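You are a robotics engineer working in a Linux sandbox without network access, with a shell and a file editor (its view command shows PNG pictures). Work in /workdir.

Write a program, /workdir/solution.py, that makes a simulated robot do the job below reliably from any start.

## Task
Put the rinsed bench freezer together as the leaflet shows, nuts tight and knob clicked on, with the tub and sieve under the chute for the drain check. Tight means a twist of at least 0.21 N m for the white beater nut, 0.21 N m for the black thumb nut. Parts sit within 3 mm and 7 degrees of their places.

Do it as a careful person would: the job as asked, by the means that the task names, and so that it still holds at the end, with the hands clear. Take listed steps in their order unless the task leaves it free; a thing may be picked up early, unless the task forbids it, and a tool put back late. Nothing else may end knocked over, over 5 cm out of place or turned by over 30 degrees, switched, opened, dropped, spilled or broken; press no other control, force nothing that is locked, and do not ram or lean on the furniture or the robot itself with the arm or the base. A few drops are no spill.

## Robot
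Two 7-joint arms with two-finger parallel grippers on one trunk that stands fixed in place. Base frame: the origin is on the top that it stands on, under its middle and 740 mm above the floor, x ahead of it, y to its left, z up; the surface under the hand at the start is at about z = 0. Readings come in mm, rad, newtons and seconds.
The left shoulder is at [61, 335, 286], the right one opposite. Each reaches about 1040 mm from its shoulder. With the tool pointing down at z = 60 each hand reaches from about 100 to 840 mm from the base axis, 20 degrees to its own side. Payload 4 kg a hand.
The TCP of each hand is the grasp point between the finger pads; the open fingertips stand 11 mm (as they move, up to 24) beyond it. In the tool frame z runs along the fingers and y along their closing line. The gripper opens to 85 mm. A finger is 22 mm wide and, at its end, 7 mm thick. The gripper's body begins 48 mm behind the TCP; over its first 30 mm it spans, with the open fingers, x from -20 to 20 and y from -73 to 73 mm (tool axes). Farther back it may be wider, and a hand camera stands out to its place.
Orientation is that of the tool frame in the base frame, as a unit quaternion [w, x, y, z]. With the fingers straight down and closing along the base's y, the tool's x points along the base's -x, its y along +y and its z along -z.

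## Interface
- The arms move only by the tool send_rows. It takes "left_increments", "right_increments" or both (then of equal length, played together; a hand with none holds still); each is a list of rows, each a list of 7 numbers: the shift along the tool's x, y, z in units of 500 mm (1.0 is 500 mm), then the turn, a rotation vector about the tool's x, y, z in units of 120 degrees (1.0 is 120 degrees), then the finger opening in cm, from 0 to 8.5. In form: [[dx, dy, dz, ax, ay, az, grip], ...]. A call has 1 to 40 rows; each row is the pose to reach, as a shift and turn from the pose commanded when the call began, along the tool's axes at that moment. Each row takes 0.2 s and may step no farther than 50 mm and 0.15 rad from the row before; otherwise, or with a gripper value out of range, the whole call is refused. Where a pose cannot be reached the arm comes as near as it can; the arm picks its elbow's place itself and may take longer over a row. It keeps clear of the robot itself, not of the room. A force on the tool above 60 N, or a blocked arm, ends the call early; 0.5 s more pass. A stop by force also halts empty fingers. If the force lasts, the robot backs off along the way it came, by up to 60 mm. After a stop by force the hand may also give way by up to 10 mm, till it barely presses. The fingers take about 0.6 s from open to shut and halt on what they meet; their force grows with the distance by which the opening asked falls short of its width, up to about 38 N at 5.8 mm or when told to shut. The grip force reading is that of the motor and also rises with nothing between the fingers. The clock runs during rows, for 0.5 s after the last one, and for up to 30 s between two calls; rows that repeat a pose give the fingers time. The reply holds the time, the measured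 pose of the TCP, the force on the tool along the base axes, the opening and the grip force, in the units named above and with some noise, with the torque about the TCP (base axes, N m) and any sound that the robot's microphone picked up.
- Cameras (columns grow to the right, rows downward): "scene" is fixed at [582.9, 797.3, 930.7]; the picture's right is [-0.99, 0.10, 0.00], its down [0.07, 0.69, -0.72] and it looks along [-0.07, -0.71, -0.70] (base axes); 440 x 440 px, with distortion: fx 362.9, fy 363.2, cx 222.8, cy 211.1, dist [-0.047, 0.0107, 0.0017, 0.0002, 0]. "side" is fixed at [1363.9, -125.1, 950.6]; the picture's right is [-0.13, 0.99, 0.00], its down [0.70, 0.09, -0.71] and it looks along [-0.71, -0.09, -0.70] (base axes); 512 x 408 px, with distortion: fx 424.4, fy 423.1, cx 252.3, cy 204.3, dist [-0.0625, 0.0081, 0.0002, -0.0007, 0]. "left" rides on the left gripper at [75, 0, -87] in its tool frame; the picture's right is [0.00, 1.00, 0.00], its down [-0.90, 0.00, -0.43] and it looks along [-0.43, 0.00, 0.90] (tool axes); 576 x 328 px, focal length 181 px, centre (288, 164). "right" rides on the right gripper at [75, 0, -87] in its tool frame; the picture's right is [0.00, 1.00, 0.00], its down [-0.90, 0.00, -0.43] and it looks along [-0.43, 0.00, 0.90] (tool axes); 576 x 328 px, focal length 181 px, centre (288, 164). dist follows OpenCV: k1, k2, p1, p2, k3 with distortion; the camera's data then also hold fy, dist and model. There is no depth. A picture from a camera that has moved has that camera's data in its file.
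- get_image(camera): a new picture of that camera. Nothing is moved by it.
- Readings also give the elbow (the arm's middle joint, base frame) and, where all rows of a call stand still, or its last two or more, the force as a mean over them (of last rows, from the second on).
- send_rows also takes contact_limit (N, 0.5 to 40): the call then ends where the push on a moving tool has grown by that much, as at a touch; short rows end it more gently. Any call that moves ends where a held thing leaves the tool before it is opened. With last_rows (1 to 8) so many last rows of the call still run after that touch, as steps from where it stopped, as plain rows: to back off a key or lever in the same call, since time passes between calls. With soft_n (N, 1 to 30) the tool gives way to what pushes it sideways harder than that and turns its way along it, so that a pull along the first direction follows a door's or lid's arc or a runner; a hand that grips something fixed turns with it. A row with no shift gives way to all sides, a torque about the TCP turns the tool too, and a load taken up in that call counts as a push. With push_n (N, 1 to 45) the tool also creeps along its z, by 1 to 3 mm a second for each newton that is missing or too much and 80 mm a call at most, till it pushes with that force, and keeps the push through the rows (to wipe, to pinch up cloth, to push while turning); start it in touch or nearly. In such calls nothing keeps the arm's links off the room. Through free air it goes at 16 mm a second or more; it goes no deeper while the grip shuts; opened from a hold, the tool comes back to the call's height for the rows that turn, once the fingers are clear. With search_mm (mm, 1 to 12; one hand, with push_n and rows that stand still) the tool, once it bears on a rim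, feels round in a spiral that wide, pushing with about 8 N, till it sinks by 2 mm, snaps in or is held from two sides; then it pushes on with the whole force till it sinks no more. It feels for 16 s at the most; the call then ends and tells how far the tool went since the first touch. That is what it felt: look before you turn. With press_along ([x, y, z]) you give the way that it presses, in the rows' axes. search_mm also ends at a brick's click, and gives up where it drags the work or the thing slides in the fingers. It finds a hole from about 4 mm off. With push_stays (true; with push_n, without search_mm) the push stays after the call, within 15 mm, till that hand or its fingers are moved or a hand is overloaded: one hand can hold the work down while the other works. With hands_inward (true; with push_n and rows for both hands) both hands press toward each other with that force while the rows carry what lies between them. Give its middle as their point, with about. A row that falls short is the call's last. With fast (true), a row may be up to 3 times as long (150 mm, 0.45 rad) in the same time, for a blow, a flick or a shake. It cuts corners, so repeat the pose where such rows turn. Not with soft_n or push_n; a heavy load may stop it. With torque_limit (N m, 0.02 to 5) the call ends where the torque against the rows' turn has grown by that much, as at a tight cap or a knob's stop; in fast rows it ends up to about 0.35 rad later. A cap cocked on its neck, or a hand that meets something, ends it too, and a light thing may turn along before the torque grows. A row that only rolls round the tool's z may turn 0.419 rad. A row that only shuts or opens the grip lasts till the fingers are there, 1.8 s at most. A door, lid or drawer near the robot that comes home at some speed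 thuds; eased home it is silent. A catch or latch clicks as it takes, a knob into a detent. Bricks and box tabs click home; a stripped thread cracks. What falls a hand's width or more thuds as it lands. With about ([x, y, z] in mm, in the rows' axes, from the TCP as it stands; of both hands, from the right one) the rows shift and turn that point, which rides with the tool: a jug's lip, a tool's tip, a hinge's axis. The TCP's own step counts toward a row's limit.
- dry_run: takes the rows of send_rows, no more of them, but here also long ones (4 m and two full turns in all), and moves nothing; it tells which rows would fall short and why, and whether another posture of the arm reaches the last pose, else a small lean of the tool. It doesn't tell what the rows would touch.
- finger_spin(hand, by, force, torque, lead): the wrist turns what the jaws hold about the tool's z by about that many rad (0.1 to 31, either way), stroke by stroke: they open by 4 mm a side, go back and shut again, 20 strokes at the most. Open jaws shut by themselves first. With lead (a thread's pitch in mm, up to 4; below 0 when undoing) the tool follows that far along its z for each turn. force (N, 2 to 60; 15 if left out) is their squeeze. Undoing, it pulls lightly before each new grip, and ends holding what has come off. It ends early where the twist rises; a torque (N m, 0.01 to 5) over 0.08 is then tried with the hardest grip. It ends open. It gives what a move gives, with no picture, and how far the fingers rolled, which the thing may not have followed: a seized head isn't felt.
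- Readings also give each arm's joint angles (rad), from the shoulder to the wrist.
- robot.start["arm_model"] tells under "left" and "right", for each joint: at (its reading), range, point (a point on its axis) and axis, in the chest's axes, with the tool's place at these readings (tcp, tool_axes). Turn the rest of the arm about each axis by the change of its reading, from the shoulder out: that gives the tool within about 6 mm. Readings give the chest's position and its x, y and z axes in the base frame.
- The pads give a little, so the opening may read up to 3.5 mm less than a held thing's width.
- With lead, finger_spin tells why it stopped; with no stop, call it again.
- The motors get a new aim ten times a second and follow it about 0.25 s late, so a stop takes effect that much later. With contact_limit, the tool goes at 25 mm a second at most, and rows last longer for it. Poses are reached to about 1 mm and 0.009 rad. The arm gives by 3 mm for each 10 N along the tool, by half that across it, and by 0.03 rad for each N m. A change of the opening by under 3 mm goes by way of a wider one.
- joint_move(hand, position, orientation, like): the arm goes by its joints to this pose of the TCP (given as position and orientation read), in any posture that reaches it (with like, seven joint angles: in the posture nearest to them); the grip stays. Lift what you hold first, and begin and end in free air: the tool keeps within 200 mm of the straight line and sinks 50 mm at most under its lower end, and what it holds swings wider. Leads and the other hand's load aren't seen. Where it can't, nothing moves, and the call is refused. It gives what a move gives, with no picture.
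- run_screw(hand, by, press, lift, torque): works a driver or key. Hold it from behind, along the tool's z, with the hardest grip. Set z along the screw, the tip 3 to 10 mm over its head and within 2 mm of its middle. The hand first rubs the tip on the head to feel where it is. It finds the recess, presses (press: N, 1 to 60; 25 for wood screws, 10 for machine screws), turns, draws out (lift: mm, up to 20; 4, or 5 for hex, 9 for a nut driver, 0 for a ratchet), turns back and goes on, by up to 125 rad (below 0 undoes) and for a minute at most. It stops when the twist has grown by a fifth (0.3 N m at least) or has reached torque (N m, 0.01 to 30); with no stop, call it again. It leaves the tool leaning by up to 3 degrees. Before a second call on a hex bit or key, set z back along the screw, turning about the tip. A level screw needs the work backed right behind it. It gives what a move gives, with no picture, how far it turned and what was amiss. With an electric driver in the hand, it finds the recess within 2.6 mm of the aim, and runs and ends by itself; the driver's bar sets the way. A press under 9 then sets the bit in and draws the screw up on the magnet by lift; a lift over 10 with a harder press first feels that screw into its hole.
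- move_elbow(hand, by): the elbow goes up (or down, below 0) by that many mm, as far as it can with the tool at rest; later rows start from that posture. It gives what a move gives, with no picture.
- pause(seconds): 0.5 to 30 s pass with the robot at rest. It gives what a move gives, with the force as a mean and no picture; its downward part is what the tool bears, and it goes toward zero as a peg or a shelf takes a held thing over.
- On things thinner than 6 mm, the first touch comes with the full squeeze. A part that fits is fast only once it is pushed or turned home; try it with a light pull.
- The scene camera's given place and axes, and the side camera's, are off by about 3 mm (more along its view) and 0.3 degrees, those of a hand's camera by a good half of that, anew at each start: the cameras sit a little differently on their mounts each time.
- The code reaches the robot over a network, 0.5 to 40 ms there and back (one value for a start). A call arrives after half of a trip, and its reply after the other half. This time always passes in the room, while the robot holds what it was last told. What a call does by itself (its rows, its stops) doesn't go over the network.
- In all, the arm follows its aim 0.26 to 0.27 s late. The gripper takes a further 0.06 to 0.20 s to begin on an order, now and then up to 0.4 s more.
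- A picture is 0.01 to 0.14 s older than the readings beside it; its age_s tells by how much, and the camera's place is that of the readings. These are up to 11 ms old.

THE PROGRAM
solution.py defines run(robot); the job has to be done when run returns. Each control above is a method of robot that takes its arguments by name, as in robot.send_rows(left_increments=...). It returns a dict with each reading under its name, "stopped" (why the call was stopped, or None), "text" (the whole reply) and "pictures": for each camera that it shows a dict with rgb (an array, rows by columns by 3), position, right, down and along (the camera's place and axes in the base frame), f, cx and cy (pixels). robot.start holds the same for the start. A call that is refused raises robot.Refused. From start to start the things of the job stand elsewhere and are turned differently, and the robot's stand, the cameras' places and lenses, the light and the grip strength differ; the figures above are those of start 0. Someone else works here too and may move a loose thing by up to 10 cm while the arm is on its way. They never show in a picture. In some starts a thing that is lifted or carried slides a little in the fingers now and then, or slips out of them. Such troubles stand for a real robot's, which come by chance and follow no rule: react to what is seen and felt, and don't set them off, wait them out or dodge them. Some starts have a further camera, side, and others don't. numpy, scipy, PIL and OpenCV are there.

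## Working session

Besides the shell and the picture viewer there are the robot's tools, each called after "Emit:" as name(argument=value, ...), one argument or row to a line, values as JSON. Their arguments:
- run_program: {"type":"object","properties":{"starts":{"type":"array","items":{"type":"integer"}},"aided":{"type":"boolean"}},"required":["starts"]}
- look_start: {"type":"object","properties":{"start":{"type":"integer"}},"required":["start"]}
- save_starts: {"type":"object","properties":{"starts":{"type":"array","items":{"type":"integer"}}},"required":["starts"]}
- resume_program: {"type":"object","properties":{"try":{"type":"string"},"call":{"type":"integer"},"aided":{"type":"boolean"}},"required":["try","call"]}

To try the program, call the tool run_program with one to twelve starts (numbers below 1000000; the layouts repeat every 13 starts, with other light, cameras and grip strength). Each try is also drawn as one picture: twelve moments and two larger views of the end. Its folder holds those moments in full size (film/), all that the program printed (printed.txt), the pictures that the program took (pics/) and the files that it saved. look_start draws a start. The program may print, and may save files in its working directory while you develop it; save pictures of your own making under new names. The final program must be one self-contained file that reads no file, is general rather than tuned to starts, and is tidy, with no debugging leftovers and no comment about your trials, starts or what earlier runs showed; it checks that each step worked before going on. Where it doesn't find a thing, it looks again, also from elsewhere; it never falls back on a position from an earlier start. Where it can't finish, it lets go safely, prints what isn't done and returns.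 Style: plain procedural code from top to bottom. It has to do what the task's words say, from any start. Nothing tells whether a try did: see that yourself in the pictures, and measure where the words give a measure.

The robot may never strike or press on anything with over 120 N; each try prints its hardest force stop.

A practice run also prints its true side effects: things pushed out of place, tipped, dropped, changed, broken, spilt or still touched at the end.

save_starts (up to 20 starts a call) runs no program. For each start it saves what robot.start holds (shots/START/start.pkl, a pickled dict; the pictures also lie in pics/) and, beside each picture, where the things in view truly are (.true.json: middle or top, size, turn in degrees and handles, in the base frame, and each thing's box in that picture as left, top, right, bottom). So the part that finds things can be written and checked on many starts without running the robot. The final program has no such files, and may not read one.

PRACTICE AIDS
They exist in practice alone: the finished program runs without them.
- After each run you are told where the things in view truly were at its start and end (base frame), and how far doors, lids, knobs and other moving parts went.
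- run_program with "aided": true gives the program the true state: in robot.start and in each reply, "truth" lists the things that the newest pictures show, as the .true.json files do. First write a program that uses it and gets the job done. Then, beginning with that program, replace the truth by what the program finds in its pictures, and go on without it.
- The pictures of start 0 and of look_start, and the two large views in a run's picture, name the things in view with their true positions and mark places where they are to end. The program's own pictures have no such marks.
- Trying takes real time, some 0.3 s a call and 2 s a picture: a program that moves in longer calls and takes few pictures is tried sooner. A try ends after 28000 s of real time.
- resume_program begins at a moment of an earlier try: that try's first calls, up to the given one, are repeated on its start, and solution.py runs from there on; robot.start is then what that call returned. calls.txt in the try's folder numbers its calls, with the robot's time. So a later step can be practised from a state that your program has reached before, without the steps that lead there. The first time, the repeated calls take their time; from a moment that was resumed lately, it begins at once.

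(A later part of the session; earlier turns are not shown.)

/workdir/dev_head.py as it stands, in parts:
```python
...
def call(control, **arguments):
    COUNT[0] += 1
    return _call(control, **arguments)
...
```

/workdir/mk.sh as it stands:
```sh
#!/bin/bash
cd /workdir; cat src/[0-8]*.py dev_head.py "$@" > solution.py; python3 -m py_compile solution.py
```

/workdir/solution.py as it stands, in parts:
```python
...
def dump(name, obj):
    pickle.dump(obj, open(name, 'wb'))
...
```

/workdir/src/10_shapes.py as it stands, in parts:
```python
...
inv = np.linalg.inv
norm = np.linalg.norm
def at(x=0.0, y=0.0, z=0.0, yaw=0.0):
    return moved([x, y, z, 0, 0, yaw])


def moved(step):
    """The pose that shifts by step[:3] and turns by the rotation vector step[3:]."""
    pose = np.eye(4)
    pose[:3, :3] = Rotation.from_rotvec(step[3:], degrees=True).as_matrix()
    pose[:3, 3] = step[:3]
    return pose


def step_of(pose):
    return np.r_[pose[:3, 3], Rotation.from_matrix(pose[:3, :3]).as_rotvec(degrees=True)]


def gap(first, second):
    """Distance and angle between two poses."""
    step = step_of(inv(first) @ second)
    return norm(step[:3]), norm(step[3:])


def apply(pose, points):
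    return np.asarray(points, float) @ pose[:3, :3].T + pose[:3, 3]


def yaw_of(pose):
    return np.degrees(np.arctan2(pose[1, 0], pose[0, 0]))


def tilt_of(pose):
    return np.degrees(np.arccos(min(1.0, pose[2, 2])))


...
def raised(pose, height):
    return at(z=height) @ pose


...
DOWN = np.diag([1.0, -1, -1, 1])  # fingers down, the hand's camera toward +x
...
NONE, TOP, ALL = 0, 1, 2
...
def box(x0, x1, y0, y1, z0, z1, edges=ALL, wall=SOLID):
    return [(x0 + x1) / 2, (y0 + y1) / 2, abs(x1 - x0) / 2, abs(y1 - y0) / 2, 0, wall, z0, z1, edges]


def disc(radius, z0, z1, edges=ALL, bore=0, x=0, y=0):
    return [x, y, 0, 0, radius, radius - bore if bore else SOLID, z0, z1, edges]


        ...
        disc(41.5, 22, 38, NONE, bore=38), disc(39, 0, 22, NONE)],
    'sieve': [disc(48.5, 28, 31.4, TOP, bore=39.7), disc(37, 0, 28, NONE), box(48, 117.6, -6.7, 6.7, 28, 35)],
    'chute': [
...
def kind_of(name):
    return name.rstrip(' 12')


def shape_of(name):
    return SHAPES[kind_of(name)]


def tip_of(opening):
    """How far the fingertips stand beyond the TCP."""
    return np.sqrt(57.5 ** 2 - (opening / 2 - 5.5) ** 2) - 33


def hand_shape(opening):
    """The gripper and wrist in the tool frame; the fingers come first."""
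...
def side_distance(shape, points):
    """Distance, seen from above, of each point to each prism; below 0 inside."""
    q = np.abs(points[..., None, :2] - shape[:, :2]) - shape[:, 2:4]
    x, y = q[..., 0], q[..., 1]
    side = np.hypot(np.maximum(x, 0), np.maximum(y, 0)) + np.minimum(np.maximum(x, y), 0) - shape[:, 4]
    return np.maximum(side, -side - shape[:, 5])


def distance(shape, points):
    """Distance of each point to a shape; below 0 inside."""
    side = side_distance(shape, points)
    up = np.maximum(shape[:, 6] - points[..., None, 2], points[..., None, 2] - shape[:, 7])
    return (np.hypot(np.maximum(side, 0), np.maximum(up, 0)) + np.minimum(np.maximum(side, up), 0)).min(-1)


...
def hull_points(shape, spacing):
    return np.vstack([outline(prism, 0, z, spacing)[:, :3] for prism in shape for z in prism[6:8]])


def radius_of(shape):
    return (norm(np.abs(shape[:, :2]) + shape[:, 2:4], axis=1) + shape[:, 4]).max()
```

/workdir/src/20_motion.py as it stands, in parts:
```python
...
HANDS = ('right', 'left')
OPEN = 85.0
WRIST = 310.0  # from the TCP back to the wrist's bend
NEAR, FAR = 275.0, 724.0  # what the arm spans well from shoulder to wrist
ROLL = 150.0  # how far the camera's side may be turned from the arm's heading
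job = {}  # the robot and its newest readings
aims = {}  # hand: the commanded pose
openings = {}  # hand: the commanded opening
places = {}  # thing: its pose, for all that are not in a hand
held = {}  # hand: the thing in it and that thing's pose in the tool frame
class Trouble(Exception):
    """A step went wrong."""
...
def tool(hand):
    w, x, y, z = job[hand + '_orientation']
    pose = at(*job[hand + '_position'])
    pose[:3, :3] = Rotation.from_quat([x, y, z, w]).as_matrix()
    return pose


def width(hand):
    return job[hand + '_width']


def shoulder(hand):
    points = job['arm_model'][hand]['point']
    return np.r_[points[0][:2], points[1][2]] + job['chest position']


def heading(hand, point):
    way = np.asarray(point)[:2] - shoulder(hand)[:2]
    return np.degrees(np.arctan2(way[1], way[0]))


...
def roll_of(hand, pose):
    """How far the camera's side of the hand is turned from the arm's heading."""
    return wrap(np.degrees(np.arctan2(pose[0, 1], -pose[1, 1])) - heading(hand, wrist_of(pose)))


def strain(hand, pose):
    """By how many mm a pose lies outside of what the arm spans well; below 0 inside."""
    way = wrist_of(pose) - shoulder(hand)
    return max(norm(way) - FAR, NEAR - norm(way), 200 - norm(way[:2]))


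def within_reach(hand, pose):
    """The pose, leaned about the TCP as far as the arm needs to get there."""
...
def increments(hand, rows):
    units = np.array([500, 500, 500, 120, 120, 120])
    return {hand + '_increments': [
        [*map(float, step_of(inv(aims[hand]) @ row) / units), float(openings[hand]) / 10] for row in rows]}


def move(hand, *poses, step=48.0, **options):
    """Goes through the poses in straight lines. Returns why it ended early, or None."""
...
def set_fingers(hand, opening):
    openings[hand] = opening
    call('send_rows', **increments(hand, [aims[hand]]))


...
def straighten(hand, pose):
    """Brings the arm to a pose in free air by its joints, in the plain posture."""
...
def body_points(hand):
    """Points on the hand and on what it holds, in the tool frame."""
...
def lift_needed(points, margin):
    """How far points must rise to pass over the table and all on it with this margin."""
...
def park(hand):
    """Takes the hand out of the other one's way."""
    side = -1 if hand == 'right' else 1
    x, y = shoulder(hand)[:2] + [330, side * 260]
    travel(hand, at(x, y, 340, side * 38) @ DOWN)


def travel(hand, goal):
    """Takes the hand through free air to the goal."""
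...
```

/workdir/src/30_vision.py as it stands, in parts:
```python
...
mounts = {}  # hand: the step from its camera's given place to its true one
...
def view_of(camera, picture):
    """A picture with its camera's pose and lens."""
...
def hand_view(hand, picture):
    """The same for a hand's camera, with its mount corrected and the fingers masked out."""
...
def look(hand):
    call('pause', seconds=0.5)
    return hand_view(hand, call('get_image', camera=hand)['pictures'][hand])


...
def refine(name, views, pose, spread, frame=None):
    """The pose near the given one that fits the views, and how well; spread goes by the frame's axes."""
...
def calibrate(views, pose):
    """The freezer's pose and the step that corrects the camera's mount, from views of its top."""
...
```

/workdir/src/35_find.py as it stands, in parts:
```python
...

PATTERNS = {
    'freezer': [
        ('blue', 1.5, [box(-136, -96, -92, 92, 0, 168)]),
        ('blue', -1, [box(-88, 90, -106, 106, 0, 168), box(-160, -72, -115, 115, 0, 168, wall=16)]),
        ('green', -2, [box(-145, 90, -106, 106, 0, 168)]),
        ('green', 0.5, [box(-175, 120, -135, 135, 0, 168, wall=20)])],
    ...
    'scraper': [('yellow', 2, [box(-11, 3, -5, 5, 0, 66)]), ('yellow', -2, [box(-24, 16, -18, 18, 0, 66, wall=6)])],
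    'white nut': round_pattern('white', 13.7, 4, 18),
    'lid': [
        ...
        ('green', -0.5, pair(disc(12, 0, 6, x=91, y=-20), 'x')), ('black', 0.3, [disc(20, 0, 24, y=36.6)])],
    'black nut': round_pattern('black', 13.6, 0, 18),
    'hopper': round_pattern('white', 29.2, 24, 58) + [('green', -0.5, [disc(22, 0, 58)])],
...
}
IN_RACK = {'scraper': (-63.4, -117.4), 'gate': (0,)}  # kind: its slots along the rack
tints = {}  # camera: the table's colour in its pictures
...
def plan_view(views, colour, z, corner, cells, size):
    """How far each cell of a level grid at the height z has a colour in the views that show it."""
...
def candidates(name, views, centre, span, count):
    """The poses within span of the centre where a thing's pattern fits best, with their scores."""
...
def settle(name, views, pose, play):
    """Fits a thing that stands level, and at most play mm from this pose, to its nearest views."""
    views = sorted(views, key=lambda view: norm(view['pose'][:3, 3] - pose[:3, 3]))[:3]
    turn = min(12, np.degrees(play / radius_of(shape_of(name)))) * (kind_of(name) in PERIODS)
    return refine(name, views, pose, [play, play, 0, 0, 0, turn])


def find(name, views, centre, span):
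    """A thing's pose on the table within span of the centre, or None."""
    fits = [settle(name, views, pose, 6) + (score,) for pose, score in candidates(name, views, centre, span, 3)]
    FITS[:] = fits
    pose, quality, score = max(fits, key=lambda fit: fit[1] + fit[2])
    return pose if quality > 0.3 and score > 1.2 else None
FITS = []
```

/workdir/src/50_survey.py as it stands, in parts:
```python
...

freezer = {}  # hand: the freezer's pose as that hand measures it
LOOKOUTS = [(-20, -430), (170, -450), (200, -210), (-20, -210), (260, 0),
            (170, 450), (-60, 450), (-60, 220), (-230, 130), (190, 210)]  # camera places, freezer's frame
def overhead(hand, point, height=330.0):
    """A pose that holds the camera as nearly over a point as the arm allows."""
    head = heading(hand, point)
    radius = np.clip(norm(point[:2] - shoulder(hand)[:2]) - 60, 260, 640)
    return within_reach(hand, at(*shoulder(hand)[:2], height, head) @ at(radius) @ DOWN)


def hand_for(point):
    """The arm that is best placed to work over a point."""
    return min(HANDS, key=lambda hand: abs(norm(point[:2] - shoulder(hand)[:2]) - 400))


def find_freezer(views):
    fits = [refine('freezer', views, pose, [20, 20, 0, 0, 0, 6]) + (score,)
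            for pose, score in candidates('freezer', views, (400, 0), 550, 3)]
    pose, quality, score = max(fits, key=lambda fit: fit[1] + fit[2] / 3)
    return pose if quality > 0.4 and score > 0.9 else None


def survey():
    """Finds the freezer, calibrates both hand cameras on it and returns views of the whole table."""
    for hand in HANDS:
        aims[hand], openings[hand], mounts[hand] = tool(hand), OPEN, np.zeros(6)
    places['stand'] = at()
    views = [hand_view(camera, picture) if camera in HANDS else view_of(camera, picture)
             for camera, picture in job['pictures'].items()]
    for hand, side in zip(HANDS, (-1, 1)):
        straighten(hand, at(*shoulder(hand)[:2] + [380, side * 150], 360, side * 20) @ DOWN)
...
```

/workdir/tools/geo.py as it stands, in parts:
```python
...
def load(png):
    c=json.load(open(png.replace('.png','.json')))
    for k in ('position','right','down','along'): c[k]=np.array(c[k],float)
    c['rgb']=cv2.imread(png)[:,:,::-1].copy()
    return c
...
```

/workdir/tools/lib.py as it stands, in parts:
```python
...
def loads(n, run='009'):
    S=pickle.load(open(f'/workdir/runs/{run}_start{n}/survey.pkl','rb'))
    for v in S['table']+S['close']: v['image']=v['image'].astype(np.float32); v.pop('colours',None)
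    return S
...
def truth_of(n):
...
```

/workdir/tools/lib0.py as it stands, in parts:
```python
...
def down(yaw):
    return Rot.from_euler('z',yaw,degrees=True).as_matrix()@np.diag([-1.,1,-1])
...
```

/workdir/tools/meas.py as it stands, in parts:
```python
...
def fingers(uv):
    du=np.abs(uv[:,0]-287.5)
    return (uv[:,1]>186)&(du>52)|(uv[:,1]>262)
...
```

```bash
cd /workdir; python3 - <<'E'
s=open('src/35_find.py').read()
a=s.index("def find(name")
s=s[:a]+'''def find(name, views, centre, span):
    """A thing's pose on the table within span of the centre, or None."""
    if name == 'leaflet':
        pose, score = candidates(name, views, apply(places['freezer'], [-140, -400, 0]), 200, 1)[0]
        return pose if score > 1.4 else None
    if kind_of(name) in IN_RACK:
        racks = [places['rack'], places['rack'] @ at(-109, yaw=180)] if 'rack' in places else []
        slots = [rack @ at(x, 0, 8, yaw) for rack in racks for x in IN_RACK[kind_of(name)] for yaw in (0, 180)]
        fits = [settle(name, views, slot, 2.5) for slot in slots
                if all(other == 'rack' or gap(slot, pose)[0] > 25 for other, pose in places.items())]
        pose, quality = max(fits, key=lambda fit: fit[1], default=(None, 0))
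        return pose if quality > 0.3 else None
    fits = [settle(name, views, pose, 6) + (score,) for pose, score in candidates(name, views, centre, span, 3)]
    pose, quality, score = max(fits, key=lambda fit: fit[1] + fit[2])
    return pose if quality > 0.3 and quality + score > 1.85 else None


def take_stock(names, views, centre, span):
    """Finds these things anew; the plainest come first, so that they cannot pass for the others."""
    for name in names:
        places.pop(name, None)
    for name in sorted(names, key=lambda name: list(PATTERNS).index(kind_of(name))):
        pose = find(name, views, centre, span)
        if pose is not None:
            places[name] = pose


'''
# reorder patterns
import re
a=s.index("PATTERNS = {"); b=s.index("IN_RACK =")
body=s[a:b]
items=re.split(r"\n    (?=')", body[len("PATTERNS = {"):body.rindex("}")])
items={i.split("'")[1]:i.rstrip('\n') for i in items if i.strip()}
order=['freezer','leaflet','gasket','pan','rack','scraper','gate','lid','tub','knob','seal','cover','sieve','hopper','guard','beater','white nut','black nut','chute']
assert set(order)==set(items), set(items)^set(order)
s=s[:a]+"PATTERNS = {\n"+''.join('    '+items[k]+'\n' for k in order)+"}\n"+s[b:]
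open('src/35_find.py','w').write(s)
E
cat > src/40_plan.py <<'E'
# ---------------------------------------------------------------- grips and where the parts go

# kind: its grips, each as width between the pads, greatest lean of the hand, x, y, height of the
# fingertips, height of the middle of the gripped band, directions of the camera's side
GRIPS = {
    'gasket': [(7.5, 0, 72.9, 0, 4, 7, (90, 270))],
    'seal': [(23.5, 0, 0, 0, 3, 7.5, (0,))],
    'beater': [(26.8, 20, 0, 0, 32, 42, (0, 180))],
    'scraper': [(12, 30, -4, 0, 48, 57, (0, 180))],
    'white nut': [(27.4, 0, 0, 0, 4, 11, (0,))],
    'lid': [(42, 20, 0, 36.6, 8.5, 16, range(0, 360, 30))],
    'black nut': [(27.6, 0, 0, 0, 4, 11, (0,))],
    'hopper': [(57, 30, 0, 0, 32, 45, (0,))],
    'guard': [(11.5, 10, 0, 0, 9, 16, (0,))],
    'cover': [(17, 20, 0, 0, 10.5, 18, (0,))],
    'gate': [(12, 20, 0, 0, 77, 82, (0, 180))],
    'knob': [(26.5, 20, 0, 0, 5, 13, (0,))],
    'pan': [(3, 20, 50.7, 0, 10.5, 15, (90, 270)), (3, 20, 0, 60.6, 10.5, 15, (0, 180))],
    'tub': [(5, 20, 42.5, 0, 36, 45, (90, 270))],
    'sieve': [(13.6, 30, 66, 0, 22, 31.5, (0, 180))],
    'chute': [(46, 40, 0, -4, 10, 19, (90, 270))],
}
# Further grips that only serve to bring a thing out into the open.
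SPARE_GRIPS = {
    'seal': [(23.5, 30, 0, 0, 2, 8, (0,))],
    'white nut': [(27.4, 30, 0, 0, 3, 11, (0,))],
    'black nut': [(27.6, 30, 0, 0, 3, 11, (0,))],
    'guard': [(11.5, 30, 0, 0, 8, 16, (0,))],
    'sieve': [(8.8, 10, 44.1 * np.cos(np.radians(turn)), 44.1 * np.sin(np.radians(turn)), 23, 29.7,
               (turn + 90, turn - 90)) for turn in range(60, 301, 40)],
}
TUB_TAPER = 9.0
# kind: the turn after which a thing that is not round looks the same
PERIODS = {'freezer': 360, 'leaflet': 360, 'rack': 360, 'scraper': 360, 'lid': 360, 'sieve': 360,
           'chute': 360, 'beater': 180, 'gate': 180, 'pan': 180}
# kind: its seats in the freezer's frame, the height from which it is lowered, and how far over the
# seat it may be let go
SEATS = {
    'gasket': ([at(z=168)], 184, 6),
    'seal': ([at(z=95)], 184, 6),
    'beater': ([at(z=98, yaw=90)], 184, 4),
    'scraper': ([at(0, 48.3, 101.5, 90), at(0, -48.3, 101.5, -90)], 184, 4),
    'white nut': ([at(z=155)], 184, 3.5),
    'lid': ([at(z=178, yaw=90)], 208, 4),
    'black nut': ([at(19.7, -91, 189.6), at(19.7, 91, 189.6)], 208, 4),
    'hopper': ([at(-36.3, 0, 186)], 210, 4),
    'guard': ([at(-36.3, 0, 218)], 252, 4),
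    'cover': ([at(-36.3, 0, 238)], 254, 3),
    'gate': ([at(113, 0, 90, 90)], 176, 4),
    'knob': ([at(113, 0, 178)], 200, 4),
    'pan': ([at(192, 0, 4)], 24, 3),
    'tub': ([at(192, 0, 8)], 32, 3.5),
    'sieve': ([at(191.7, 0, 35, 90)], 70, 4),
    'chute': ([at(147.5, 0, 71, 90)], 96, 4),
}
fitted = {}  # part: its seat, once it is in it


def grips_of(name, spare):
    """Each way to hold a thing: what it costs, its width, and the tool's pose in the thing's frame."""
    spots = [(0, spot) for spot in GRIPS[kind_of(name)]]
    spots += [(1, spot) for spot in SPARE_GRIPS.get(kind_of(name), []) if spare]
    found = []
    for cost, (across, most, x, y, low, middle, yaws) in spots:
        for lean in range(-most, most + 1, 5 if kind_of(name) == 'scraper' else 10):
            beyond = (middle - low - 11 * abs(np.sin(np.radians(lean)))) / np.cos(np.radians(lean))
            leaned = DOWN @ moved([0, 0, 0, 0, lean, 0]) @ at(z=beyond - tip_of(across))
            wall = moved([x, y, middle, 0, TUB_TAPER * (name == 'tub'), 0])
            found += [(cost + abs(lean) / 10, across, wall @ at(yaw=yaw) @ leaned) for yaw in yaws]
    return sorted(found, key=lambda grip: grip[0])


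def likenesses(name, pose):
    """The poses in which a thing lies just the same."""
    return [pose @ at(yaw=yaw) for yaw in range(0, 360, PERIODS.get(kind_of(name), 15))]


def clearance(points, things):
    least = 99.0
    for name, pose in things.items():
        shape, local = shape_of(name), apply(inv(pose), points)
        local = local[(norm(local[:, :2], axis=1) < radius_of(shape) + 15) & (local[:, 2] < shape[:, 7].max() + 15)]
        if len(local):
            least = min(least, distance(shape, local).min())
    return least


def best_stance(hand, name, poses, grip, choices, rise, bound):
    """The cheapest way for the hand to come down by rise to a grip on the thing in one of the poses.

    Returns the cost, the thing's pose and one of the choices of opening; the pose is None if none will do.
    """
    others = {other: pose for other, pose in places.items() if other != name}
    options = []
    for pose in poses:
        stretch = max(strain(hand, pose @ grip), strain(hand, raised(pose @ grip, rise)))
        roll = roll_of(hand, pose @ grip)
        if stretch <= 0 and abs(roll) <= ROLL:
            options.append(((roll / 120) ** 2 + max(0, stretch + 15) / 20, pose))
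    best = bound, None, None
    for cost, pose in sorted(options, key=lambda option: option[0]):
        for opening in choices:
            base = cost + (choices[0] - opening) / 12
            if base >= best[0]:
                break
            points = apply(pose @ grip, hull_points(hand_shape(opening), 7))
            path = np.vstack([points + [0, 0, lift] for lift in np.linspace(0, rise, 4)])
            room = clearance(path, others)
            total = base + max(0, 10 - room) ** 2 / 15
            if room > 0.5 and total < best[0] and clearance(path, {name: pose}) > 0.5:
                best = total, pose, opening
    return best


def plan_transfer(name, source, goals, rise, spare=False):
    """The hand, grip and stances that best bring a thing to one of that hand's goals, or None."""
    best, plan = 99.0, None
    for awkward, across, grip in grips_of(name, spare):
        for hand in HANDS:
            cost = awkward + 0.3 * (hand == 'left')
            extra, start, opening = best_stance(
                hand, name, likenesses(name, source), grip, (min(OPEN, across + 22), across + 11), 35, best - cost)
            if start is None:
                continue
            ends = [pose for goal in goals[hand] for pose in likenesses(name, goal)]
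            more, end, parting = best_stance(hand, name, ends, grip, (across + 9, across + 6), rise, best - cost - extra)
            if end is not None:
                best = cost + extra + more
                plan = {'name': name, 'hand': hand, 'grip': grip, 'across': across, 'start': start,
                        'opening': opening, 'end': end, 'parting': parting}
    return plan


def plan_fitting(name, source):
    """A plan that brings a part from the source to a free seat, or None."""
    seats, entry, slack = SEATS[kind_of(name)]
    seats = [seat for seat in seats if not any(seat is taken for taken in fitted.values())]
    goals = {hand: [freezer[hand] @ raised(seat, slack) for seat in seats] for hand in HANDS}
    plan = plan_transfer(name, source, goals, entry - seats[0][2, 3] - slack)
    if plan:
        plan['end'] = raised(plan['end'], -slack)
        plan['seat'] = min(seats, key=lambda seat: gap(freezer[plan['hand']] @ seat, plan['end'])[0])
    return plan


def free_spots(name, near):
    """Bare places on the table with room for a thing, those on the way from near to the freezer first."""
    room = radius_of(shape_of(name)) + 25
    spots = job['bare'][job['bare'][:, 3] > room, :3]
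    for other, pose in places.items():
        if other != name:
            spots = spots[side_distance(shape_of(other), apply(inv(pose), spots)).min(1) > room]
    spots = spots[np.argsort(norm(spots - near, axis=1) + norm(spots - places['freezer'][:3, 3], axis=1) / 2)]
    while len(spots):
        yield spots[0]
        spots = spots[norm(spots - spots[0], axis=1) > 70]


def plan_aside(name):
    """A plan that puts a part on a bare place from which it can be fitted, or None."""
    source = places[name]
    for spot in free_spots(name, source[:3, 3]):
        for turn in (0, 45, -45, 90, -90, 135, -135, 180) if kind_of(name) in PERIODS else (0,):
            goal = at(*spot, yaw_of(source) + turn)
            plan = plan_transfer(name, source, dict.fromkeys(HANDS, [goal]), 35, spare=True)
            if plan and plan_fitting(name, goal):
                return plan
    return None


def lying_on(name):
    """The loose parts that would be lifted along with this one."""
    points = apply(places[name], hull_points(shape_of(name), 4))
    path = np.vstack([points + [0, 0, lift] for lift in (6, 15, 30)])
    return [other for other in places if kind_of(other) in SEATS and other != name and other not in fitted
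            and clearance(path, {other: places[other]}) < 0]


E
python3 - <<'E'
s=open('/workdir/src/50_survey.py').read()
a=s.index("def survey():")
s=s[:a]+'''def look_over_table(hand):
    """Views of the part of the table that this hand is best placed for."""
    views = []
    for point in apply(places['freezer'], np.c_[LOOKOUTS, np.zeros(len(LOOKOUTS))]):
        if hand_for(point) == hand:
            travel(hand, overhead(hand, point))
            views.append(look(hand))
    return views


def measure_freezer(hand, views):
    """Measures the freezer from close by, and with that corrects the hand's camera and these views."""
    pose, close = places['freezer'], []
    for roll in (-100, 0, 100):
        yaw = heading(hand, pose[:3, 3]) + roll
        travel(hand, within_reach(hand, at(*pose[:2, 3], 250, yaw) @ at(-45) @ DOWN))
        close.append(look(hand))
    freezer[hand] = refine('freezer', close, pose, [12, 12, 0, 0, 0, 3])[0]
    for _ in range(2):
        freezer[hand], step, quality = calibrate(close + views, freezer[hand])
        mounts[hand] = step_of(moved(mounts[hand]) @ moved(step))
        for view in close + views:
            view['pose'] = view['pose'] @ moved(step)
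    if quality < 0.3:
        raise Trouble(f"the {hand} hand's camera does not show the freezer as it should be")
    places['freezer'] = freezer['right']


def map_table(views):
    """Finds all that is still loose, and notes for each spot of the table how much bare room it has."""
    centre = places['freezer'][:3, 3]
    take_stock(['leaflet', 'rack'] + [name for name in PARTS if name not in fitted], views, centre, 700)
    green = plan_view(views, 'green', 0, centre[:2] - 700, 140, 10) > 0.7
    room = 10 * cv2.distanceTransform(np.uint8(green), cv2.DIST_L2, 5)
    rows, columns = np.nonzero(green)
    job['bare'] = np.c_[centre[0] - 700 + 10 * columns, centre[1] - 700 + 10 * rows, 0 * rows, room[green]]


def survey():
    """Finds the freezer, calibrates both hand cameras on it and finds the parts."""
    for hand in HANDS:
        aims[hand], openings[hand], mounts[hand] = tool(hand), OPEN, np.zeros(6)
    places['stand'] = at()
    views = [hand_view(camera, picture) if camera in HANDS else view_of(camera, picture)
             for camera, picture in job['pictures'].items()]
    for hand, side in zip(HANDS, (-1, 1)):
        straighten(hand, at(*shoulder(hand)[:2] + [380, side * 150], 360, side * 20) @ DOWN)
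        views.append(look(hand))
    pose = find_freezer(views)
    for hand, x, y in (('right', 400, -200), ('left', 400, 100), ('right', 500, -550), ('left', 500, 500)):
        if pose is None:
            travel(hand, overhead(hand, np.array([x, y]), 400))
            views += [look(hand), view_of('scene', call('get_image', camera='scene')['pictures']['scene'])]
            pose = find_freezer(views)
    if pose is None:
        raise Trouble('the freezer is not to be seen')
    places['freezer'] = pose
    table = []
    for hand in HANDS:
        views = look_over_table(hand)
        measure_freezer(hand, views)
        table += views
    map_table(table)


def seek(name):
    """Finds a part that is not where it was: first round the place where it went missing, then anywhere."""
    if name in missed:
        near = missed.pop(name)
        hand, views = hand_for(near), []
        for shift in ([0, 0, 0], [70, 70, 0], [-70, -70, 0]):
            travel(hand, overhead(hand, near + shift))
            views.append(look(hand))
            racked = [other for other in PARTS if kind_of(other) in IN_RACK and other not in fitted]
            take_stock(['rack'] + racked if name in racked else [name], views, near, 220)
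            if name in places:
                return
    map_table([view for hand in HANDS for view in look_over_table(hand)])
    if name not in places:
        raise Trouble(f'the {name} is not to be seen')


'''
s=s.replace("freezer = {}  # hand: the freezer's pose as that hand measures it\n","""PARTS = ['gasket', 'seal', 'beater', 'scraper 1', 'scraper 2', 'white nut', 'lid', 'black nut 1', 'black nut 2',
         'hopper', 'guard', 'cover', 'gate', 'knob', 'pan', 'tub', 'sieve', 'chute']  # in the leaflet's order
freezer = {}  # hand: the freezer's pose as that hand measures it
missed = {}  # part: the point at which it went missing
""")
open('/workdir/src/50_survey.py','w').write(s)
E
cat > /tmp/plan.py <<'E'
exec(open('/workdir/tools/lib.py').read())
def desc(p): return 'NONE' if p is None else f"{p['hand'][0]}{tilt_of(p['grip']@DOWN):.0f} {roll_of(p['hand'],p['start']@p['grip']):.0f}/{roll_of(p['hand'],p['end']@p['grip']):.0f}"
for n in map(int,sys.argv[1:]):
    job.update(pickle.load(open(f'/workdir/shots/{n}/start.pkl','rb')))
    S=loads(n); T=truth_of(n); places.clear(); fitted.clear(); freezer.update(S['freezer']); places['freezer']=F=S['freezer']['right']; places['stand']=at(); tints.clear()
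    t=time.time(); map_table(S['table']); print('== start',n,'missing',[k for k in PARTS if k not in places],f'{time.time()-t:.0f}s',[(k,step_of(inv(places['rack'])@places[k])[[0,1,5]].round(1)) for k in ('scraper 1','scraper 2','gate') if k in places])
    out=[]
    for name in PARTS:
        t=time.time(); s=name+':'
        for o in lying_on(name):
            p=plan_aside(o); s+=f' [{o} aside {desc(p)} {p["end"][:2,3].round()}]'; places[o]=p['end']
        p=plan_fitting(name,places[name])
        if p is None:
            p=plan_aside(name); s+=f' [aside {desc(p)} {p and p["end"][:2,3].round()}]'
            if p: places[name]=p['end']; p=plan_fitting(name,places[name])
        out.append(s+desc(p)+(f' ({time.time()-t:.0f}s)' if time.time()-t>2 else ''))
        if p: places[name]=p['end']; fitted[name]=p['seat']
    print(' | '.join(out),flush=True)
E
(python3 /tmp/plan.py 0 1 3 > /tmp/o1 2>&1 &  python3 /tmp/plan.py 4 5 8 > /tmp/o2 2>&1; wait); cat /tmp/o1 /tmp/o2
```

```text
== start 0 missing [] 31s [('scraper 1', array([-117.6,   -1. ,    2. ])), ('scraper 2', array([-63.5,  -1. ,  -0.9])), ('gate', array([   0. ,   -1.1, -179.4]))]
gasket:r0 11/1 | seal:r0 12/5 | beater:r0 -15/-70 | scraper 1:r20 -46/-95 | scraper 2:r15 -51/126 | white nut:r0 11/-25 | lid:r0 -33/22 | black nut 1:r0 -7/0 | black nut 2:r0 -4/5 | hopper:r0 14/7 | guard:r0 -1/7 | cover:r0 -7/7 | gate:r0 -48/-75 | knob:r0 -3/0 | pan:r0 -85/7 | tub:r9 3/3 | sieve:l0 18/-8 | chute:r20 -32/12
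== start 1 missing [] 29s [('scraper 1', array([-62.6,   0.2,   0.2])), ('scraper 2', array([-116.8,    0.3,    1.3])), ('gate', array([1.1, 0.4, 0.3]))]
gasket: [beater aside r10 -27/76 [306.  10.]]r0 4/-1 | seal:r0 -34/-0 | beater:l0 10/-27 | scraper 1:r0 -62/83 | scraper 2:r0 -56/-113 | white nut:r0 7/30 | lid:r0 32/-17 | black nut 1:l0 4/-3 | black nut 2:r0 -5/2 | hopper:r0 6/-2 | guard:r0 -4/-2 | cover:r0 1/-2 | gate:r0 -68/79 | knob:r10 -3/4 | pan:r0 62/82 | tub:r9 3/2 | sieve:r0 52/73 | chute:r20 -42/-8
== start 3 missing [] 31s [('scraper 1', array([-117.4,    0.1,   -2.5])), ('scraper 2', array([-63.4,   0.2,   1.7])), ('gate', array([  0. ,   0.2, 179.9]))]
gasket: [beater aside r20 2/-35 [ 116. -120.]]r0 -1/-1 | seal:r0 4/-0 | beater:l0 -74/-27 | scraper 1:r0 -64/83 | scraper 2:r0 -64/-113 | white nut:r0 -4/30 | lid:r0 -38/43 | black nut 1:r0 -21/1 | black nut 2: [aside l0 6/-2 [436. 240.]]r0 3/2 | hopper:r0 -4/-2 | guard:r0 -2/-2 | cover:l0 -7/6 | gate:r0 -72/79 | knob:r0 1/4 | pan:r0 63/-2 | tub:r9 2/2 | sieve: [aside NONE None]NONE (23s) | chute:r20 -124/-8
== start 4 missing [] 32s [('scraper 1', array([-117. ,   -1.2,    2.1])), ('scraper 2', array([-62.8,  -0.7,   2.2])), ('gate', array([   0.7,   -0.3, -179.8]))]
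gasket:r0 6/-6 | seal:r0 -72/-3 | beater:r0 -12/-78 | scraper 1:r15 -48/-99 | scraper 2:r10 -50/117 | white nut:r0 5/-33 | lid:r0 -40/14 | black nut 1:r0 -3/-3 | black nut 2:r0 -4/-6 | hopper:r10 35/-1 | guard:r0 7/-1 | cover:r0 7/-1 | gate:r0 -53/-81 | knob:r0 6/-6 | pan:r0 82/14 | tub:r9 -0/-2 | sieve:l0 13/-9 | chute:r20 -27/7
== start 5 missing [] 29s [('scraper 1', array([-118.4,    0.6,    1.2])), ('scraper 2', array([-63.5,   0.6,  -2.1])), ('gate', array([  -0.2,   -1.8, -178. ]))]
gasket: [beater aside r10 -34/39 [ 136. -101.]]r0 5/-1 | seal:r0 -6/-0 | beater:l0 19/-27 | scraper 1:r0 -53/83 | scraper 2:r0 -60/-113 | white nut:r0 -55/30 | lid:r0 -56/43 | black nut 1:r0 6/2 | black nut 2:r0 6/2 | hopper:r0 7/-2 | guard:r0 -6/-2 | cover:r0 -0/-2 | gate:r0 -62/79 | knob:l10 5/11 | pan:r0 52/-16 | tub:r9 -1/2 | sieve:r10 -20/67 | chute: [aside l20 -108/144 [ 136. -121.]]r30 1/-7 (3s)
== start 8 missing [] 29s [('scraper 1', array([-63. ,   0.7,   1. ])), ('scraper 2', array([-116.9,    0.6,    1. ])), ('gate', array([   0.8,    0.3, -179.4]))]
gasket:r0 -6/-1 | seal:r0 43/-0 | beater:r10 -46/65 | scraper 1:r0 -62/83 | scraper 2:r0 -58/-113 | white nut:r0 -41/30 | lid:r0 -31/13 | black nut 1:r0 -1/2 | black nut 2:r0 5/2 | hopper:l0 -53/6 | guard:l0 1/6 | cover:r0 -2/-2 | gate:r0 -69/79 | knob:r10 2/5 | pan:r0 60/-16 | tub:r9 2/2 | sieve:r0 54/73 | chute:r20 -30/-8
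```

```bash
cd /workdir; python3 - <<'E'
s=open('src/10_shapes.py').read()
s=s.replace("""    'sieve': [disc(48.5, 28, 31.4, TOP, bore=39.7), disc(37, 0, 28, NONE), box(48, 117.6, -6.7, 6.7, 28, 35)],""",
"""    'sieve': [
        disc(48.5, 28, 31.4, TOP, bore=39.7), disc(40, 18, 28, NONE, bore=39), disc(33, 0, 18, NONE),
        box(48, 117.6, -6.7, 6.7, 28, 35)],""")
open('src/10_shapes.py','w').write(s)
s=open('src/40_plan.py').read()
s=s.replace("""'opening': opening, 'end': end, 'parting': parting}""","""'opening': opening, 'end': end, 'parting': parting, 'cost': best}""")
a=s.index("def free_spots"); b=s.index("def lying_on")
s=s[:a]+'''def free_spots(name, near):
    """Bare places on the table with room for a thing, the nearest first."""
    room = radius_of(shape_of(name)) + 20
    spots = job['bare'][job['bare'][:, 3] > room, :3]
    for other, pose in places.items():
        if other != name:
            tall = shape_of(other)[:, 7].max() > 120
            spots = spots[side_distance(shape_of(other), apply(inv(pose), spots)).min(1) > room + 30 * tall]
    spots = spots[np.argsort(norm(spots - near, axis=1))]
    while len(spots):
        yield spots[0]
        spots = spots[norm(spots - spots[0], axis=1) > 70]


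def plan_aside(name):
    """A plan that puts a part on a bare place from which it can be fitted, or None."""
    source, plans = places[name], []
    for spot in free_spots(name, source[:3, 3]):
        for turn in (0, 45, -45, 90, -90, 135, -135, 180) if kind_of(name) in PERIODS else (0,):
            goal = at(*spot, yaw_of(source) + turn)
            plan = plan_transfer(name, source, dict.fromkeys(HANDS, [goal]), 35, spare=True)
            onward = plan and plan_fitting(name, goal)
            if onward:
                plans.append((plan['cost'] + onward['cost'] + gap(source, goal)[0] / 200, plan))
        if len(plans) > 9:
            break
    return min(plans, key=lambda option: option[0])[1] if plans else None


'''+s[b:]
open('src/40_plan.py','w').write(s)
E
cat > src/60_handle.py <<'E'
# ---------------------------------------------------------------- handling one part

def vantage(hand, pose, point, height):
    """The tool pose, turned like the given one, that holds the camera at this height over a point."""
    pose = pose.copy()
    pose[:3, 3] += np.r_[point[:2], point[2] + height] - apply(pose, CAMERA)
    pose = within_reach(hand, pose)
    return within_reach(hand, raised(pose, max(0, lift_needed(apply(pose, body_points(hand)), 15))))


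def glide(hand, pose, limit):
    """Moves gently to the pose. Returns whether the hand met something on the way."""
    aims[hand] = tool(hand)
    ended = move(hand, pose, contact_limit=limit)
    check_hold(hand)
    return ended is not None


def check_hold(hand):
    if hand in held and width(hand) < job['gripped'] - 2.5:
        name = held.pop(hand)[0]
        missed[name] = tool(hand)[:3, 3]
        raise Trouble(f'the {name} has slipped out of the fingers')


def load_pose(hand):
    return tool(hand) @ held[hand][1]


def pick_up(plan):
    """Looks at the part from close by, grips it and lifts it clear."""
    name, hand, grip, start = plan['name'], plan['hand'], plan['grip'], plan['start']
    openings[hand] = plan['opening']
    top = shape_of(name)[:, 7].max()
    travel(hand, vantage(hand, start @ grip, apply(start, [0, 0, top]), 135))
    pose, quality = settle(name, [look(hand)], start, 8)
    if quality < 0.35 or gap(pose, start)[0] > 8:
        missed[name] = places.pop(name)[:3, 3]
        raise Trouble(f'the {name} is not where it was')
    places[name] = pose
    over = top - apply(grip, [0, 0, tip_of(plan['opening'])])[2] + 16
    if move(hand, raised(pose @ grip, over)) or glide(hand, pose @ grip, 6):
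        missed[name] = places.pop(name)[:3, 3]
        raise Trouble(f'the fingers met something on their way to the {name}')
    set_fingers(hand, 0)
    del places[name]
    if abs(width(hand) - plan['across']) > min(3, plan['across'] / 2):
        missed[name] = pose[:3, 3]
        raise Trouble(f'the fingers did not shut on the {name} as they should')
    miss = inv(tool(hand)) @ pose @ grip
    miss[1, 3] = 0
    held[hand], job['gripped'] = (name, miss @ inv(grip)), width(hand)
    plan['sighted'] = sight_load(hand)
    move(hand, raised(aims[hand], 30), step=12)
    check_hold(hand)


def sight_load(hand):
    """How the held part seems to lie off its supposed pose, as a step along the tool's axes, and how surely."""
    name, grip = held[hand]
    view, pads = look(hand), tool(hand) @ at(z=15)
    pose, quality = refine(name, [view], load_pose(hand), [3, 0.7, 6, 1, 8, 1], pads)
    return step_of(inv(pads) @ pose @ inv(load_pose(hand)) @ pads), quality


def carry(plan, pose):
    """Takes the held part to a pose in free air and looks how it lies in the fingers."""
    hand = plan['hand']
    travel(hand, pose @ inv(held[hand][1]))
    check_hold(hand)
    sight_load(hand)


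def let_go(plan):
    """Opens the fingers and takes them straight up."""
    hand = plan['hand']
    places[plan['name']] = load_pose(hand)
    del held[hand]
    set_fingers(hand, plan['parting'])
    glide(hand, raised(tool(hand), 20), 8)


def set_down(plan, pose):
    """Stands the held part on the table."""
    hand = plan['hand']
    carry(plan, raised(pose, 30))
    glide(hand, raised(pose, -8) @ inv(held[hand][1]), 4)
    let_go(plan)
    places[plan['name']] = at(*places[plan['name']][:2, 3], pose[2, 3], yaw_of(pose))


def set_aside(name):
    plan = plan_aside(name)
    if plan is None:
        raise Trouble(f'no grip gets the {name} out from where it lies')
    job['plan'] = plan
    pick_up(plan)
    set_down(plan, plan['end'])


def press(hand, force, **options):
    """Pushes the held part straight down. Returns the reply."""
    reply = call('send_rows', **increments(hand, [aims[hand]] * (2 if options else 8)), push_n=force,
                 press_along=[*map(float, -aims[hand][2, :3])], **options)
    aims[hand] = tool(hand)
    check_hold(hand)
    return reply


def insert(plan):
    """Lowers the held part into its seat, feeling for the way where it bears on a rim."""
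    name, hand, seat = plan['name'], plan['hand'], plan['end']
    _, entry, slack = SEATS[kind_of(name)]
    above = raised(seat, entry - seat[2, 3])
    # The chute has to pass in under the knob.
    carry(plan, above @ at(y=-22) if name == 'chute' else raised(above, 8))

    def short():
        return load_pose(hand)[2, 3] - seat[2, 3]

    for x, y in ((0, 0), (2, 0), (-2, 0), (0, 2), (0, -2)):
        glide(hand, at(x, y) @ above @ inv(held[hand][1]), 5)
        glide(hand, at(x, y) @ raised(seat, -6) @ inv(held[hand][1]), 5)
        for _ in range(2):
            if short() > slack:
                press(hand, 8, search_mm=3)
            if short() > slack:
                glide(hand, raised(tool(hand), -short() - 6), 5)
        if short() <= slack:
            return
        glide(hand, raised(tool(hand), entry - load_pose(hand)[2, 3]), 15)
    raise Trouble(f'the {name} does not go into its seat')


def inspect(plan):
    """Looks whether the part sits in its seat."""
    name, hand = plan['name'], plan['hand']
    move(hand, within_reach(hand, raised(aims[hand], max(30, SEATS[kind_of(name)][1] - plan['end'][2, 3] - 10))))
    pose, quality = refine(name, [look(hand)], plan['end'], [3, 3, 2, 1.5, 1.5, 3 * (kind_of(name) in PERIODS)])
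    places[name] = plan['end']
    fitted[name] = plan['seat']


def spin(hand, turns):
    """Screws down the nut between the fingers by so many turns at most. Returns its turns and if it is tight."""
    done, tight = 0.0, False
    for _ in range(8):
        if not tight and turns - done > 0.05:
            reply = call('finger_spin', hand=hand, by=min(31, 2 * np.pi * (turns - done)), force=25,
                         torque=TWIST, lead=PITCH)
            done += abs(reply['fingers rolled']) / (2 * np.pi)
            tight = 'twist' in (reply['stopped'] or '')
    aims[hand], openings[hand] = tool(hand), width(hand)
    return done, tight


def screw_on(plan, turns):
    hand, name = plan['hand'], plan['name']
    grip = held.pop(hand)[1]
    done, tight = spin(hand, turns)
    plan['end'] = raised(plan['end'], -done * PITCH)
    places[name] = plan['end']
    glide(hand, raised(tool(hand), 20), 8)
    return tight


def tighten(plan):
    """Grips a nut that is on its thread anew and turns it till it is tight."""
    hand, name = plan['hand'], plan['name']
    openings[hand] = plan['across'] + 12
    travel(hand, raised(plan['end'] @ plan['grip'], 30))
    glide(hand, plan['end'] @ plan['grip'], 6)
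    done, tight = spin(hand, 6)
    plan['end'] = raised(plan['end'], -done * PITCH)
    glide(hand, raised(tool(hand), 20), 8)
    if not tight:
        raise Trouble(f'the {name} does not get tight')


def recover():
    """After a step went wrong: puts back what is held and takes the hands up."""
    for hand in HANDS:
        aims[hand] = tool(hand)
    plan = job['plan']
    hand = plan['hand']
    try:
        check_hold(hand)
        if hand in held:
            set_down(plan, plan['start'])
    except Trouble as trouble:
        print(f'Also: {trouble}')
    if hand not in held:
        set_fingers(hand, min(OPEN, max(width(hand) + 8, plan['parting'])))
        glide(hand, raised(tool(hand), 40), 10)


def fit(name):
    """Fetches a part and puts it into its seat. Returns the plan by which it got there."""
    for _ in range(7):
        try:
            if name not in places:
                seek(name)
            for other in lying_on(name):
                set_aside(other)
            plan = plan_fitting(name, places[name])
            if plan is None:
                set_aside(name)
                continue
            job['plan'] = plan
            pick_up(plan)
            insert(plan)
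            if name == 'knob':
                press(plan['hand'], 20)
            if 'nut' in name:
                screw_on(plan, 4.5 if name == 'black nut 1' else 10)
            else:
                let_go(plan)
            inspect(plan)
            return plan
        except Trouble as trouble:
            print(f'Trying again: {trouble}')
            recover()
    raise Trouble(f'the {name} could not be fitted')


E
cat > src/70_run.py <<'E'
# ---------------------------------------------------------------- the job

def run(robot):
    job.update(robot.start, robot=robot)
    try:
        survey()
        plans = {}
        for name in PARTS:
            plans[name] = fit(name)
            if name == 'black nut 2':
                tighten(plans['black nut 1'])
                tighten(plans['black nut 2'])
        print('The freezer is put together.')
    except Trouble as trouble:
        print(f'Stopped: {trouble}. Not done:', ', '.join(name for name in PARTS if name not in fitted))
    for hand in HANDS:
        park(hand)
E
python3 - <<'E'
s=open('/workdir/src/20_motion.py').read()
s=s.replace("OPEN = 85.0\n","OPEN = 85.0\nCAMERA = (75, 0, -87)  # its place in the tool frame\n")
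open('/workdir/src/20_motion.py','w').write(s)
s=open('/workdir/src/60_handle.py').read()
s=s.replace("def vantage","TWIST = 0.3  # N m, to which the nuts are tightened\nPITCH = 1.0  # of their threads\n\n\ndef vantage",1)
open('/workdir/src/60_handle.py','w').write(s)
E
(python3 /tmp/plan.py 3 1 > /tmp/o1 2>&1 &  python3 /tmp/plan.py 5 > /tmp/o2 2>&1; wait); cat /tmp/o1 /tmp/o2; grep -n "spin" runs/012_start7/printed.txt | cut -c1-420 | tail -3
```

```text
== start 3 missing [] 31s [('scraper 1', array([-117.4,    0.1,   -2.5])), ('scraper 2', array([-63.4,   0.2,   1.7])), ('gate', array([  0. ,   0.2, 179.9]))]
gasket: [beater aside r0 3/22 [ 546. -810.]]r0 -1/-1 (3s) | seal:r0 4/-0 | beater:r0 22/75 | scraper 1:r0 -64/83 | scraper 2:r0 -64/-113 | white nut:r0 -4/30 | lid:r0 -38/43 | black nut 1:r0 -21/1 | black nut 2: [aside l0 6/-5 [396. 270.]]r0 -1/2 | hopper:r0 -4/-2 | guard:r0 -2/-2 | cover:l0 -7/6 | gate:r0 -72/79 | knob:r0 1/4 | pan:r0 63/-2 | tub:r9 2/2 | sieve: [aside r0 -8/11 [206. 100.]]r0 -16/-107 (8s) | chute:r20 -124/-8
== start 1 missing [] 28s [('scraper 1', array([-62.6,   0.2,   0.2])), ('scraper 2', array([-116.8,    0.3,    1.3])), ('gate', array([1.1, 0.4, 0.3]))]
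gasket: [beater aside r10 -27/-5 [286. -30.]]r0 4/-1 (4s) | seal:r0 -34/-0 | beater:r0 -5/75 | scraper 1:r0 -62/83 | scraper 2:r0 -56/-113 | white nut:r0 7/30 | lid:r0 32/-17 | black nut 1:l0 4/-3 | black nut 2:r0 -5/2 | hopper:r0 6/-2 | guard:r0 -4/-2 | cover:r0 1/-2 | gate:r0 -68/79 | knob:r10 -3/4 | pan:r0 62/82 | tub:r9 3/2 | sieve:r0 52/73 | chute:r20 -42/-8
== start 5 missing [] 32s [('scraper 1', array([-118.4,    0.6,    1.2])), ('scraper 2', array([-63.5,   0.6,  -2.1])), ('gate', array([  -0.2,   -1.8, -178. ]))]
gasket: [beater aside r0 -39/12 [ 496. -561.]]r0 5/-1 | seal:r0 -6/-0 | beater:r0 12/75 | scraper 1:r0 -53/83 | scraper 2:r0 -60/-113 | white nut:r0 -55/30 | lid:r0 -56/43 | black nut 1:r0 6/2 | black nut 2:r0 6/2 | hopper:r0 7/-2 | guard:r0 -6/-2 | cover:r0 -0/-2 | gate:r0 -62/79 | knob:l10 5/11 | pan:r0 52/-16 | tub:r9 -1/2 | sieve:r10 -20/67 | chute: [aside l20 -108/41 [196. -41.]]r20 -64/-8 (16s)
78:[694]   spin fingers rolled: 12.741 / strokes: 5 [-0.01  0.82] 183.7 0.7 F [0.1, -0.4, -0.7] [0.01, -0.04, 0.0] w 42.3
80:[754]   spin fingers rolled: 12.566 / strokes: 5 [0.11 0.32] 181.6 0.3 F [0.3, -0.1, 0.3] [0.01, 0.03, 0.01] w 42.3
82:[780]   spin fingers rolled: 1.222 / strokes: 3 / stopped: the twist at the wrist rose to the torque asked for [0.24 0.67] 180.8 0.8 F [0.2, 0.1, -0.4] [-0.01, 0.0, -0.01] w 42.3
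```

```bash
cd /workdir; python3 - <<'E'
s=open('src/40_plan.py').read()
s=s.replace("fitted = {}  # part: its seat, once it is in it","fitted = {}  # part: the plan by which it came into its seat")
s=s.replace("""    seats = [seat for seat in seats if not any(seat is taken for taken in fitted.values())]
""","""    seats = [seat for seat in seats if not any(np.allclose(seat, plan['seat']) for plan in fitted.values())]
""")
open('src/40_plan.py','w').write(s)
s=open('src/60_handle.py').read()
s=s.replace("fitted[name] = plan['seat']","fitted[name] = plan")
s=s.replace('"""Fetches a part and puts it into its seat. Returns the plan by which it got there."""','"""Fetches a part and puts it into its seat."""').replace("            return plan\n        except","            return\n        except")
open('src/60_handle.py','w').write(s)
s=open('src/70_run.py').read()
s=s.replace("""        plans = {}
        for name in PARTS:
            plans[name] = fit(name)
""","""        for name in PARTS:
            fit(name)
""").replace("plans[","fitted[")
open('src/70_run.py','w').write(s)
s=open('/tmp/plan.py').read().replace("fitted[name]=p['seat']","fitted[name]=p")
open('/tmp/plan.py','w').write(s)
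E
cat > dev_head.py <<'E'
import pickle, time, sys, os
np.set_printoptions(suppress=True, precision=1, linewidth=200)
SKIP_SPIN = False
RESUME = None
ONLY = None
LOG = open('log.txt', 'w')
def log(*a):
    print(f"[{COUNT[0]} {job['time_s']:.0f}s]", *[round(float(x), 2) if isinstance(x, (float, np.floating)) else x for x in a], file=LOG, flush=True)
_print = print
def print(*a, **k):
    _print(*a, **k)
    if 'file' not in k: log('PRINT', *a)
NAMES = {'shaft seal': 'seal', 'lid gasket': 'gasket', 'small beater': 'beater', 'barrel lid': 'lid', 'feed hopper': 'hopper', 'finger guard': 'guard', 'hopper cover': 'cover', 'outlet gate': 'gate', 'drip pan': 'pan', 'drain tub': 'tub', 'small sieve': 'sieve', 'outlet chute': 'chute', 'white beater nut': 'white nut', 'black thumb nut': 'black nut', 'scraper': 'scraper', 'red knob': 'knob'}
def extra(reply):
    return ' / '.join(l for l in reply['text'].split('\n') if l and not l.startswith(('left_', 'right_', 'chest', 'time_s', 'left joints', 'right joints', 'stopped', 'picture', 'Picture')))
COUNT = [0]; META = []
def who(depth=2):
    f = sys._getframe(depth); out = []
    while f and len(out) < 3:
        if f.f_code.co_name not in ('call', 'move', '<listcomp>', 'wrapped', 'look', 'refine'): out.append(f.f_code.co_name)
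        f = f.f_back
    return '<'.join(out)
_call = call
def call(control, **arguments):
    COUNT[0] += 1
    reply = _call(control, **arguments)
    hand = arguments.get('hand') or ('left' if 'left_increments' in arguments else 'right' if 'right_increments' in arguments else None)
    if hand:
        opts = {k: v for k, v in arguments.items() if k in ('contact_limit', 'push_n', 'search_mm', 'by')}
        load = ''
        if hand in held and hand in freezer:
            P = inv(freezer[hand]) @ load_pose(hand); load = f'load {P[:3, 3]} t{tilt_of(P):.0f}'
        log('   .', who(), hand[0], control[:6], opts or '', np.array(job[hand + '_position']), 'w', width(hand), 'F', np.array(job[hand + '_wrist_force']), load, (reply['stopped'] or '')[:130], extra(reply)[:200])
    return reply
def truth_near(name, P):
    c = apply(P, [34.5 * (name == 'sieve'), 0, (shape_of(name)[:, 7].max()) / 2])
    T = [t for t in job.get('truth') or [] if NAMES.get(t['name']) == kind_of(name)]
    if not T: return ''
    t = min(T, key=lambda t: norm(c - t['centre']))
    return f"TRUE-est {np.array(t['centre']) - c} tilt {t['tilt']}" + (f" yaw {(t['yaw'] - yaw_of(P) + 90) % 180 - 90:.0f}" if kind_of(name) in PERIODS else '')
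_look = look
def look(hand):
    v = _look(hand)
    META.append(dict(n=COUNT[0], hand=hand, who=who(), view={k: x for k, x in v.items() if k not in ('image', 'free')}, tool=tool(hand), width=width(hand), held=dict(held), places=dict(places), truth=job.get('truth'), name=job.get('plan', {}).get('name')))
    pickle.dump(META, open('meta.pkl', 'wb'))
    return v
_refine = refine
def refine(name, views, pose, spread, frame=None):
    new, q = _refine(name, views, pose, spread, frame)
    w = who()
    if 'find' not in w and 'freezer' not in w:
        fr = pose if frame is None else frame
        log('  FIT', name, w, step_of(inv(fr) @ new @ inv(pose) @ fr), q, truth_near(name, new if 'pick_up' in w and 'sight' not in w else pose))
    return new, q
_take_stock = take_stock
def take_stock(names, *a):
    _take_stock(names, *a); log('STOCK', [(n, step_of(places[n])[[0, 1, 5]].round() if n in places else None) for n in names])
_pick_up = pick_up
def pick_up(plan):
    h = plan['hand']; log('PICK', plan['name'], h, 'lean', round(tilt_of(plan['grip'] @ DOWN)), 'rolls', round(roll_of(h, plan['start'] @ plan['grip'])), round(roll_of(h, plan['end'] @ plan['grip'])), 'open', plan['opening'], plan['parting'], plan['start'][:3, 3], '->', plan['end'][:3, 3])
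    _pick_up(plan)
def save_state(tag):
    pickle.dump(dict(places=places, freezer=freezer, mounts=mounts, tints=tints, held=held, openings=openings, aims=aims, fitted=fitted, missed=missed, job={k: job[k] for k in ('arm_model', 'bare', 'plan') if k in job}), open(f'state_{COUNT[0]}.pkl', 'wb')); log('STATE', COUNT[0], tag)
_survey = survey
def survey():
    if RESUME:
        s = pickle.load(open(f'/workdir/runs/{RESUME[0]}/state_{RESUME[1]}.pkl', 'rb')); COUNT[0] = RESUME[1]
        for k, v in s.items(): globals()[k].update(v)
        call('pause', seconds=0.5)
    else:
        _survey(); log('FREEZER', step_of(freezer['right']), step_of(freezer['left'])); save_state('survey')
_fit = fit
def fit(name):
    if name in fitted or (ONLY and name not in ONLY): return
    _fit(name); save_state(name)
_spin = spin
def spin(hand, turns):
    if SKIP_SPIN:
        set_fingers(hand, 40); return 0.0, True
    r = _spin(hand, turns); log('SPIN', r); return r
_tighten = tighten
def tighten(plan):
    if not SKIP_SPIN and not (RESUME and 'hopper' in fitted): _tighten(plan)
E
echo "SKIP_SPIN = True" > opt.py; ./mk.sh opt.py
```

```text
(no output)
```

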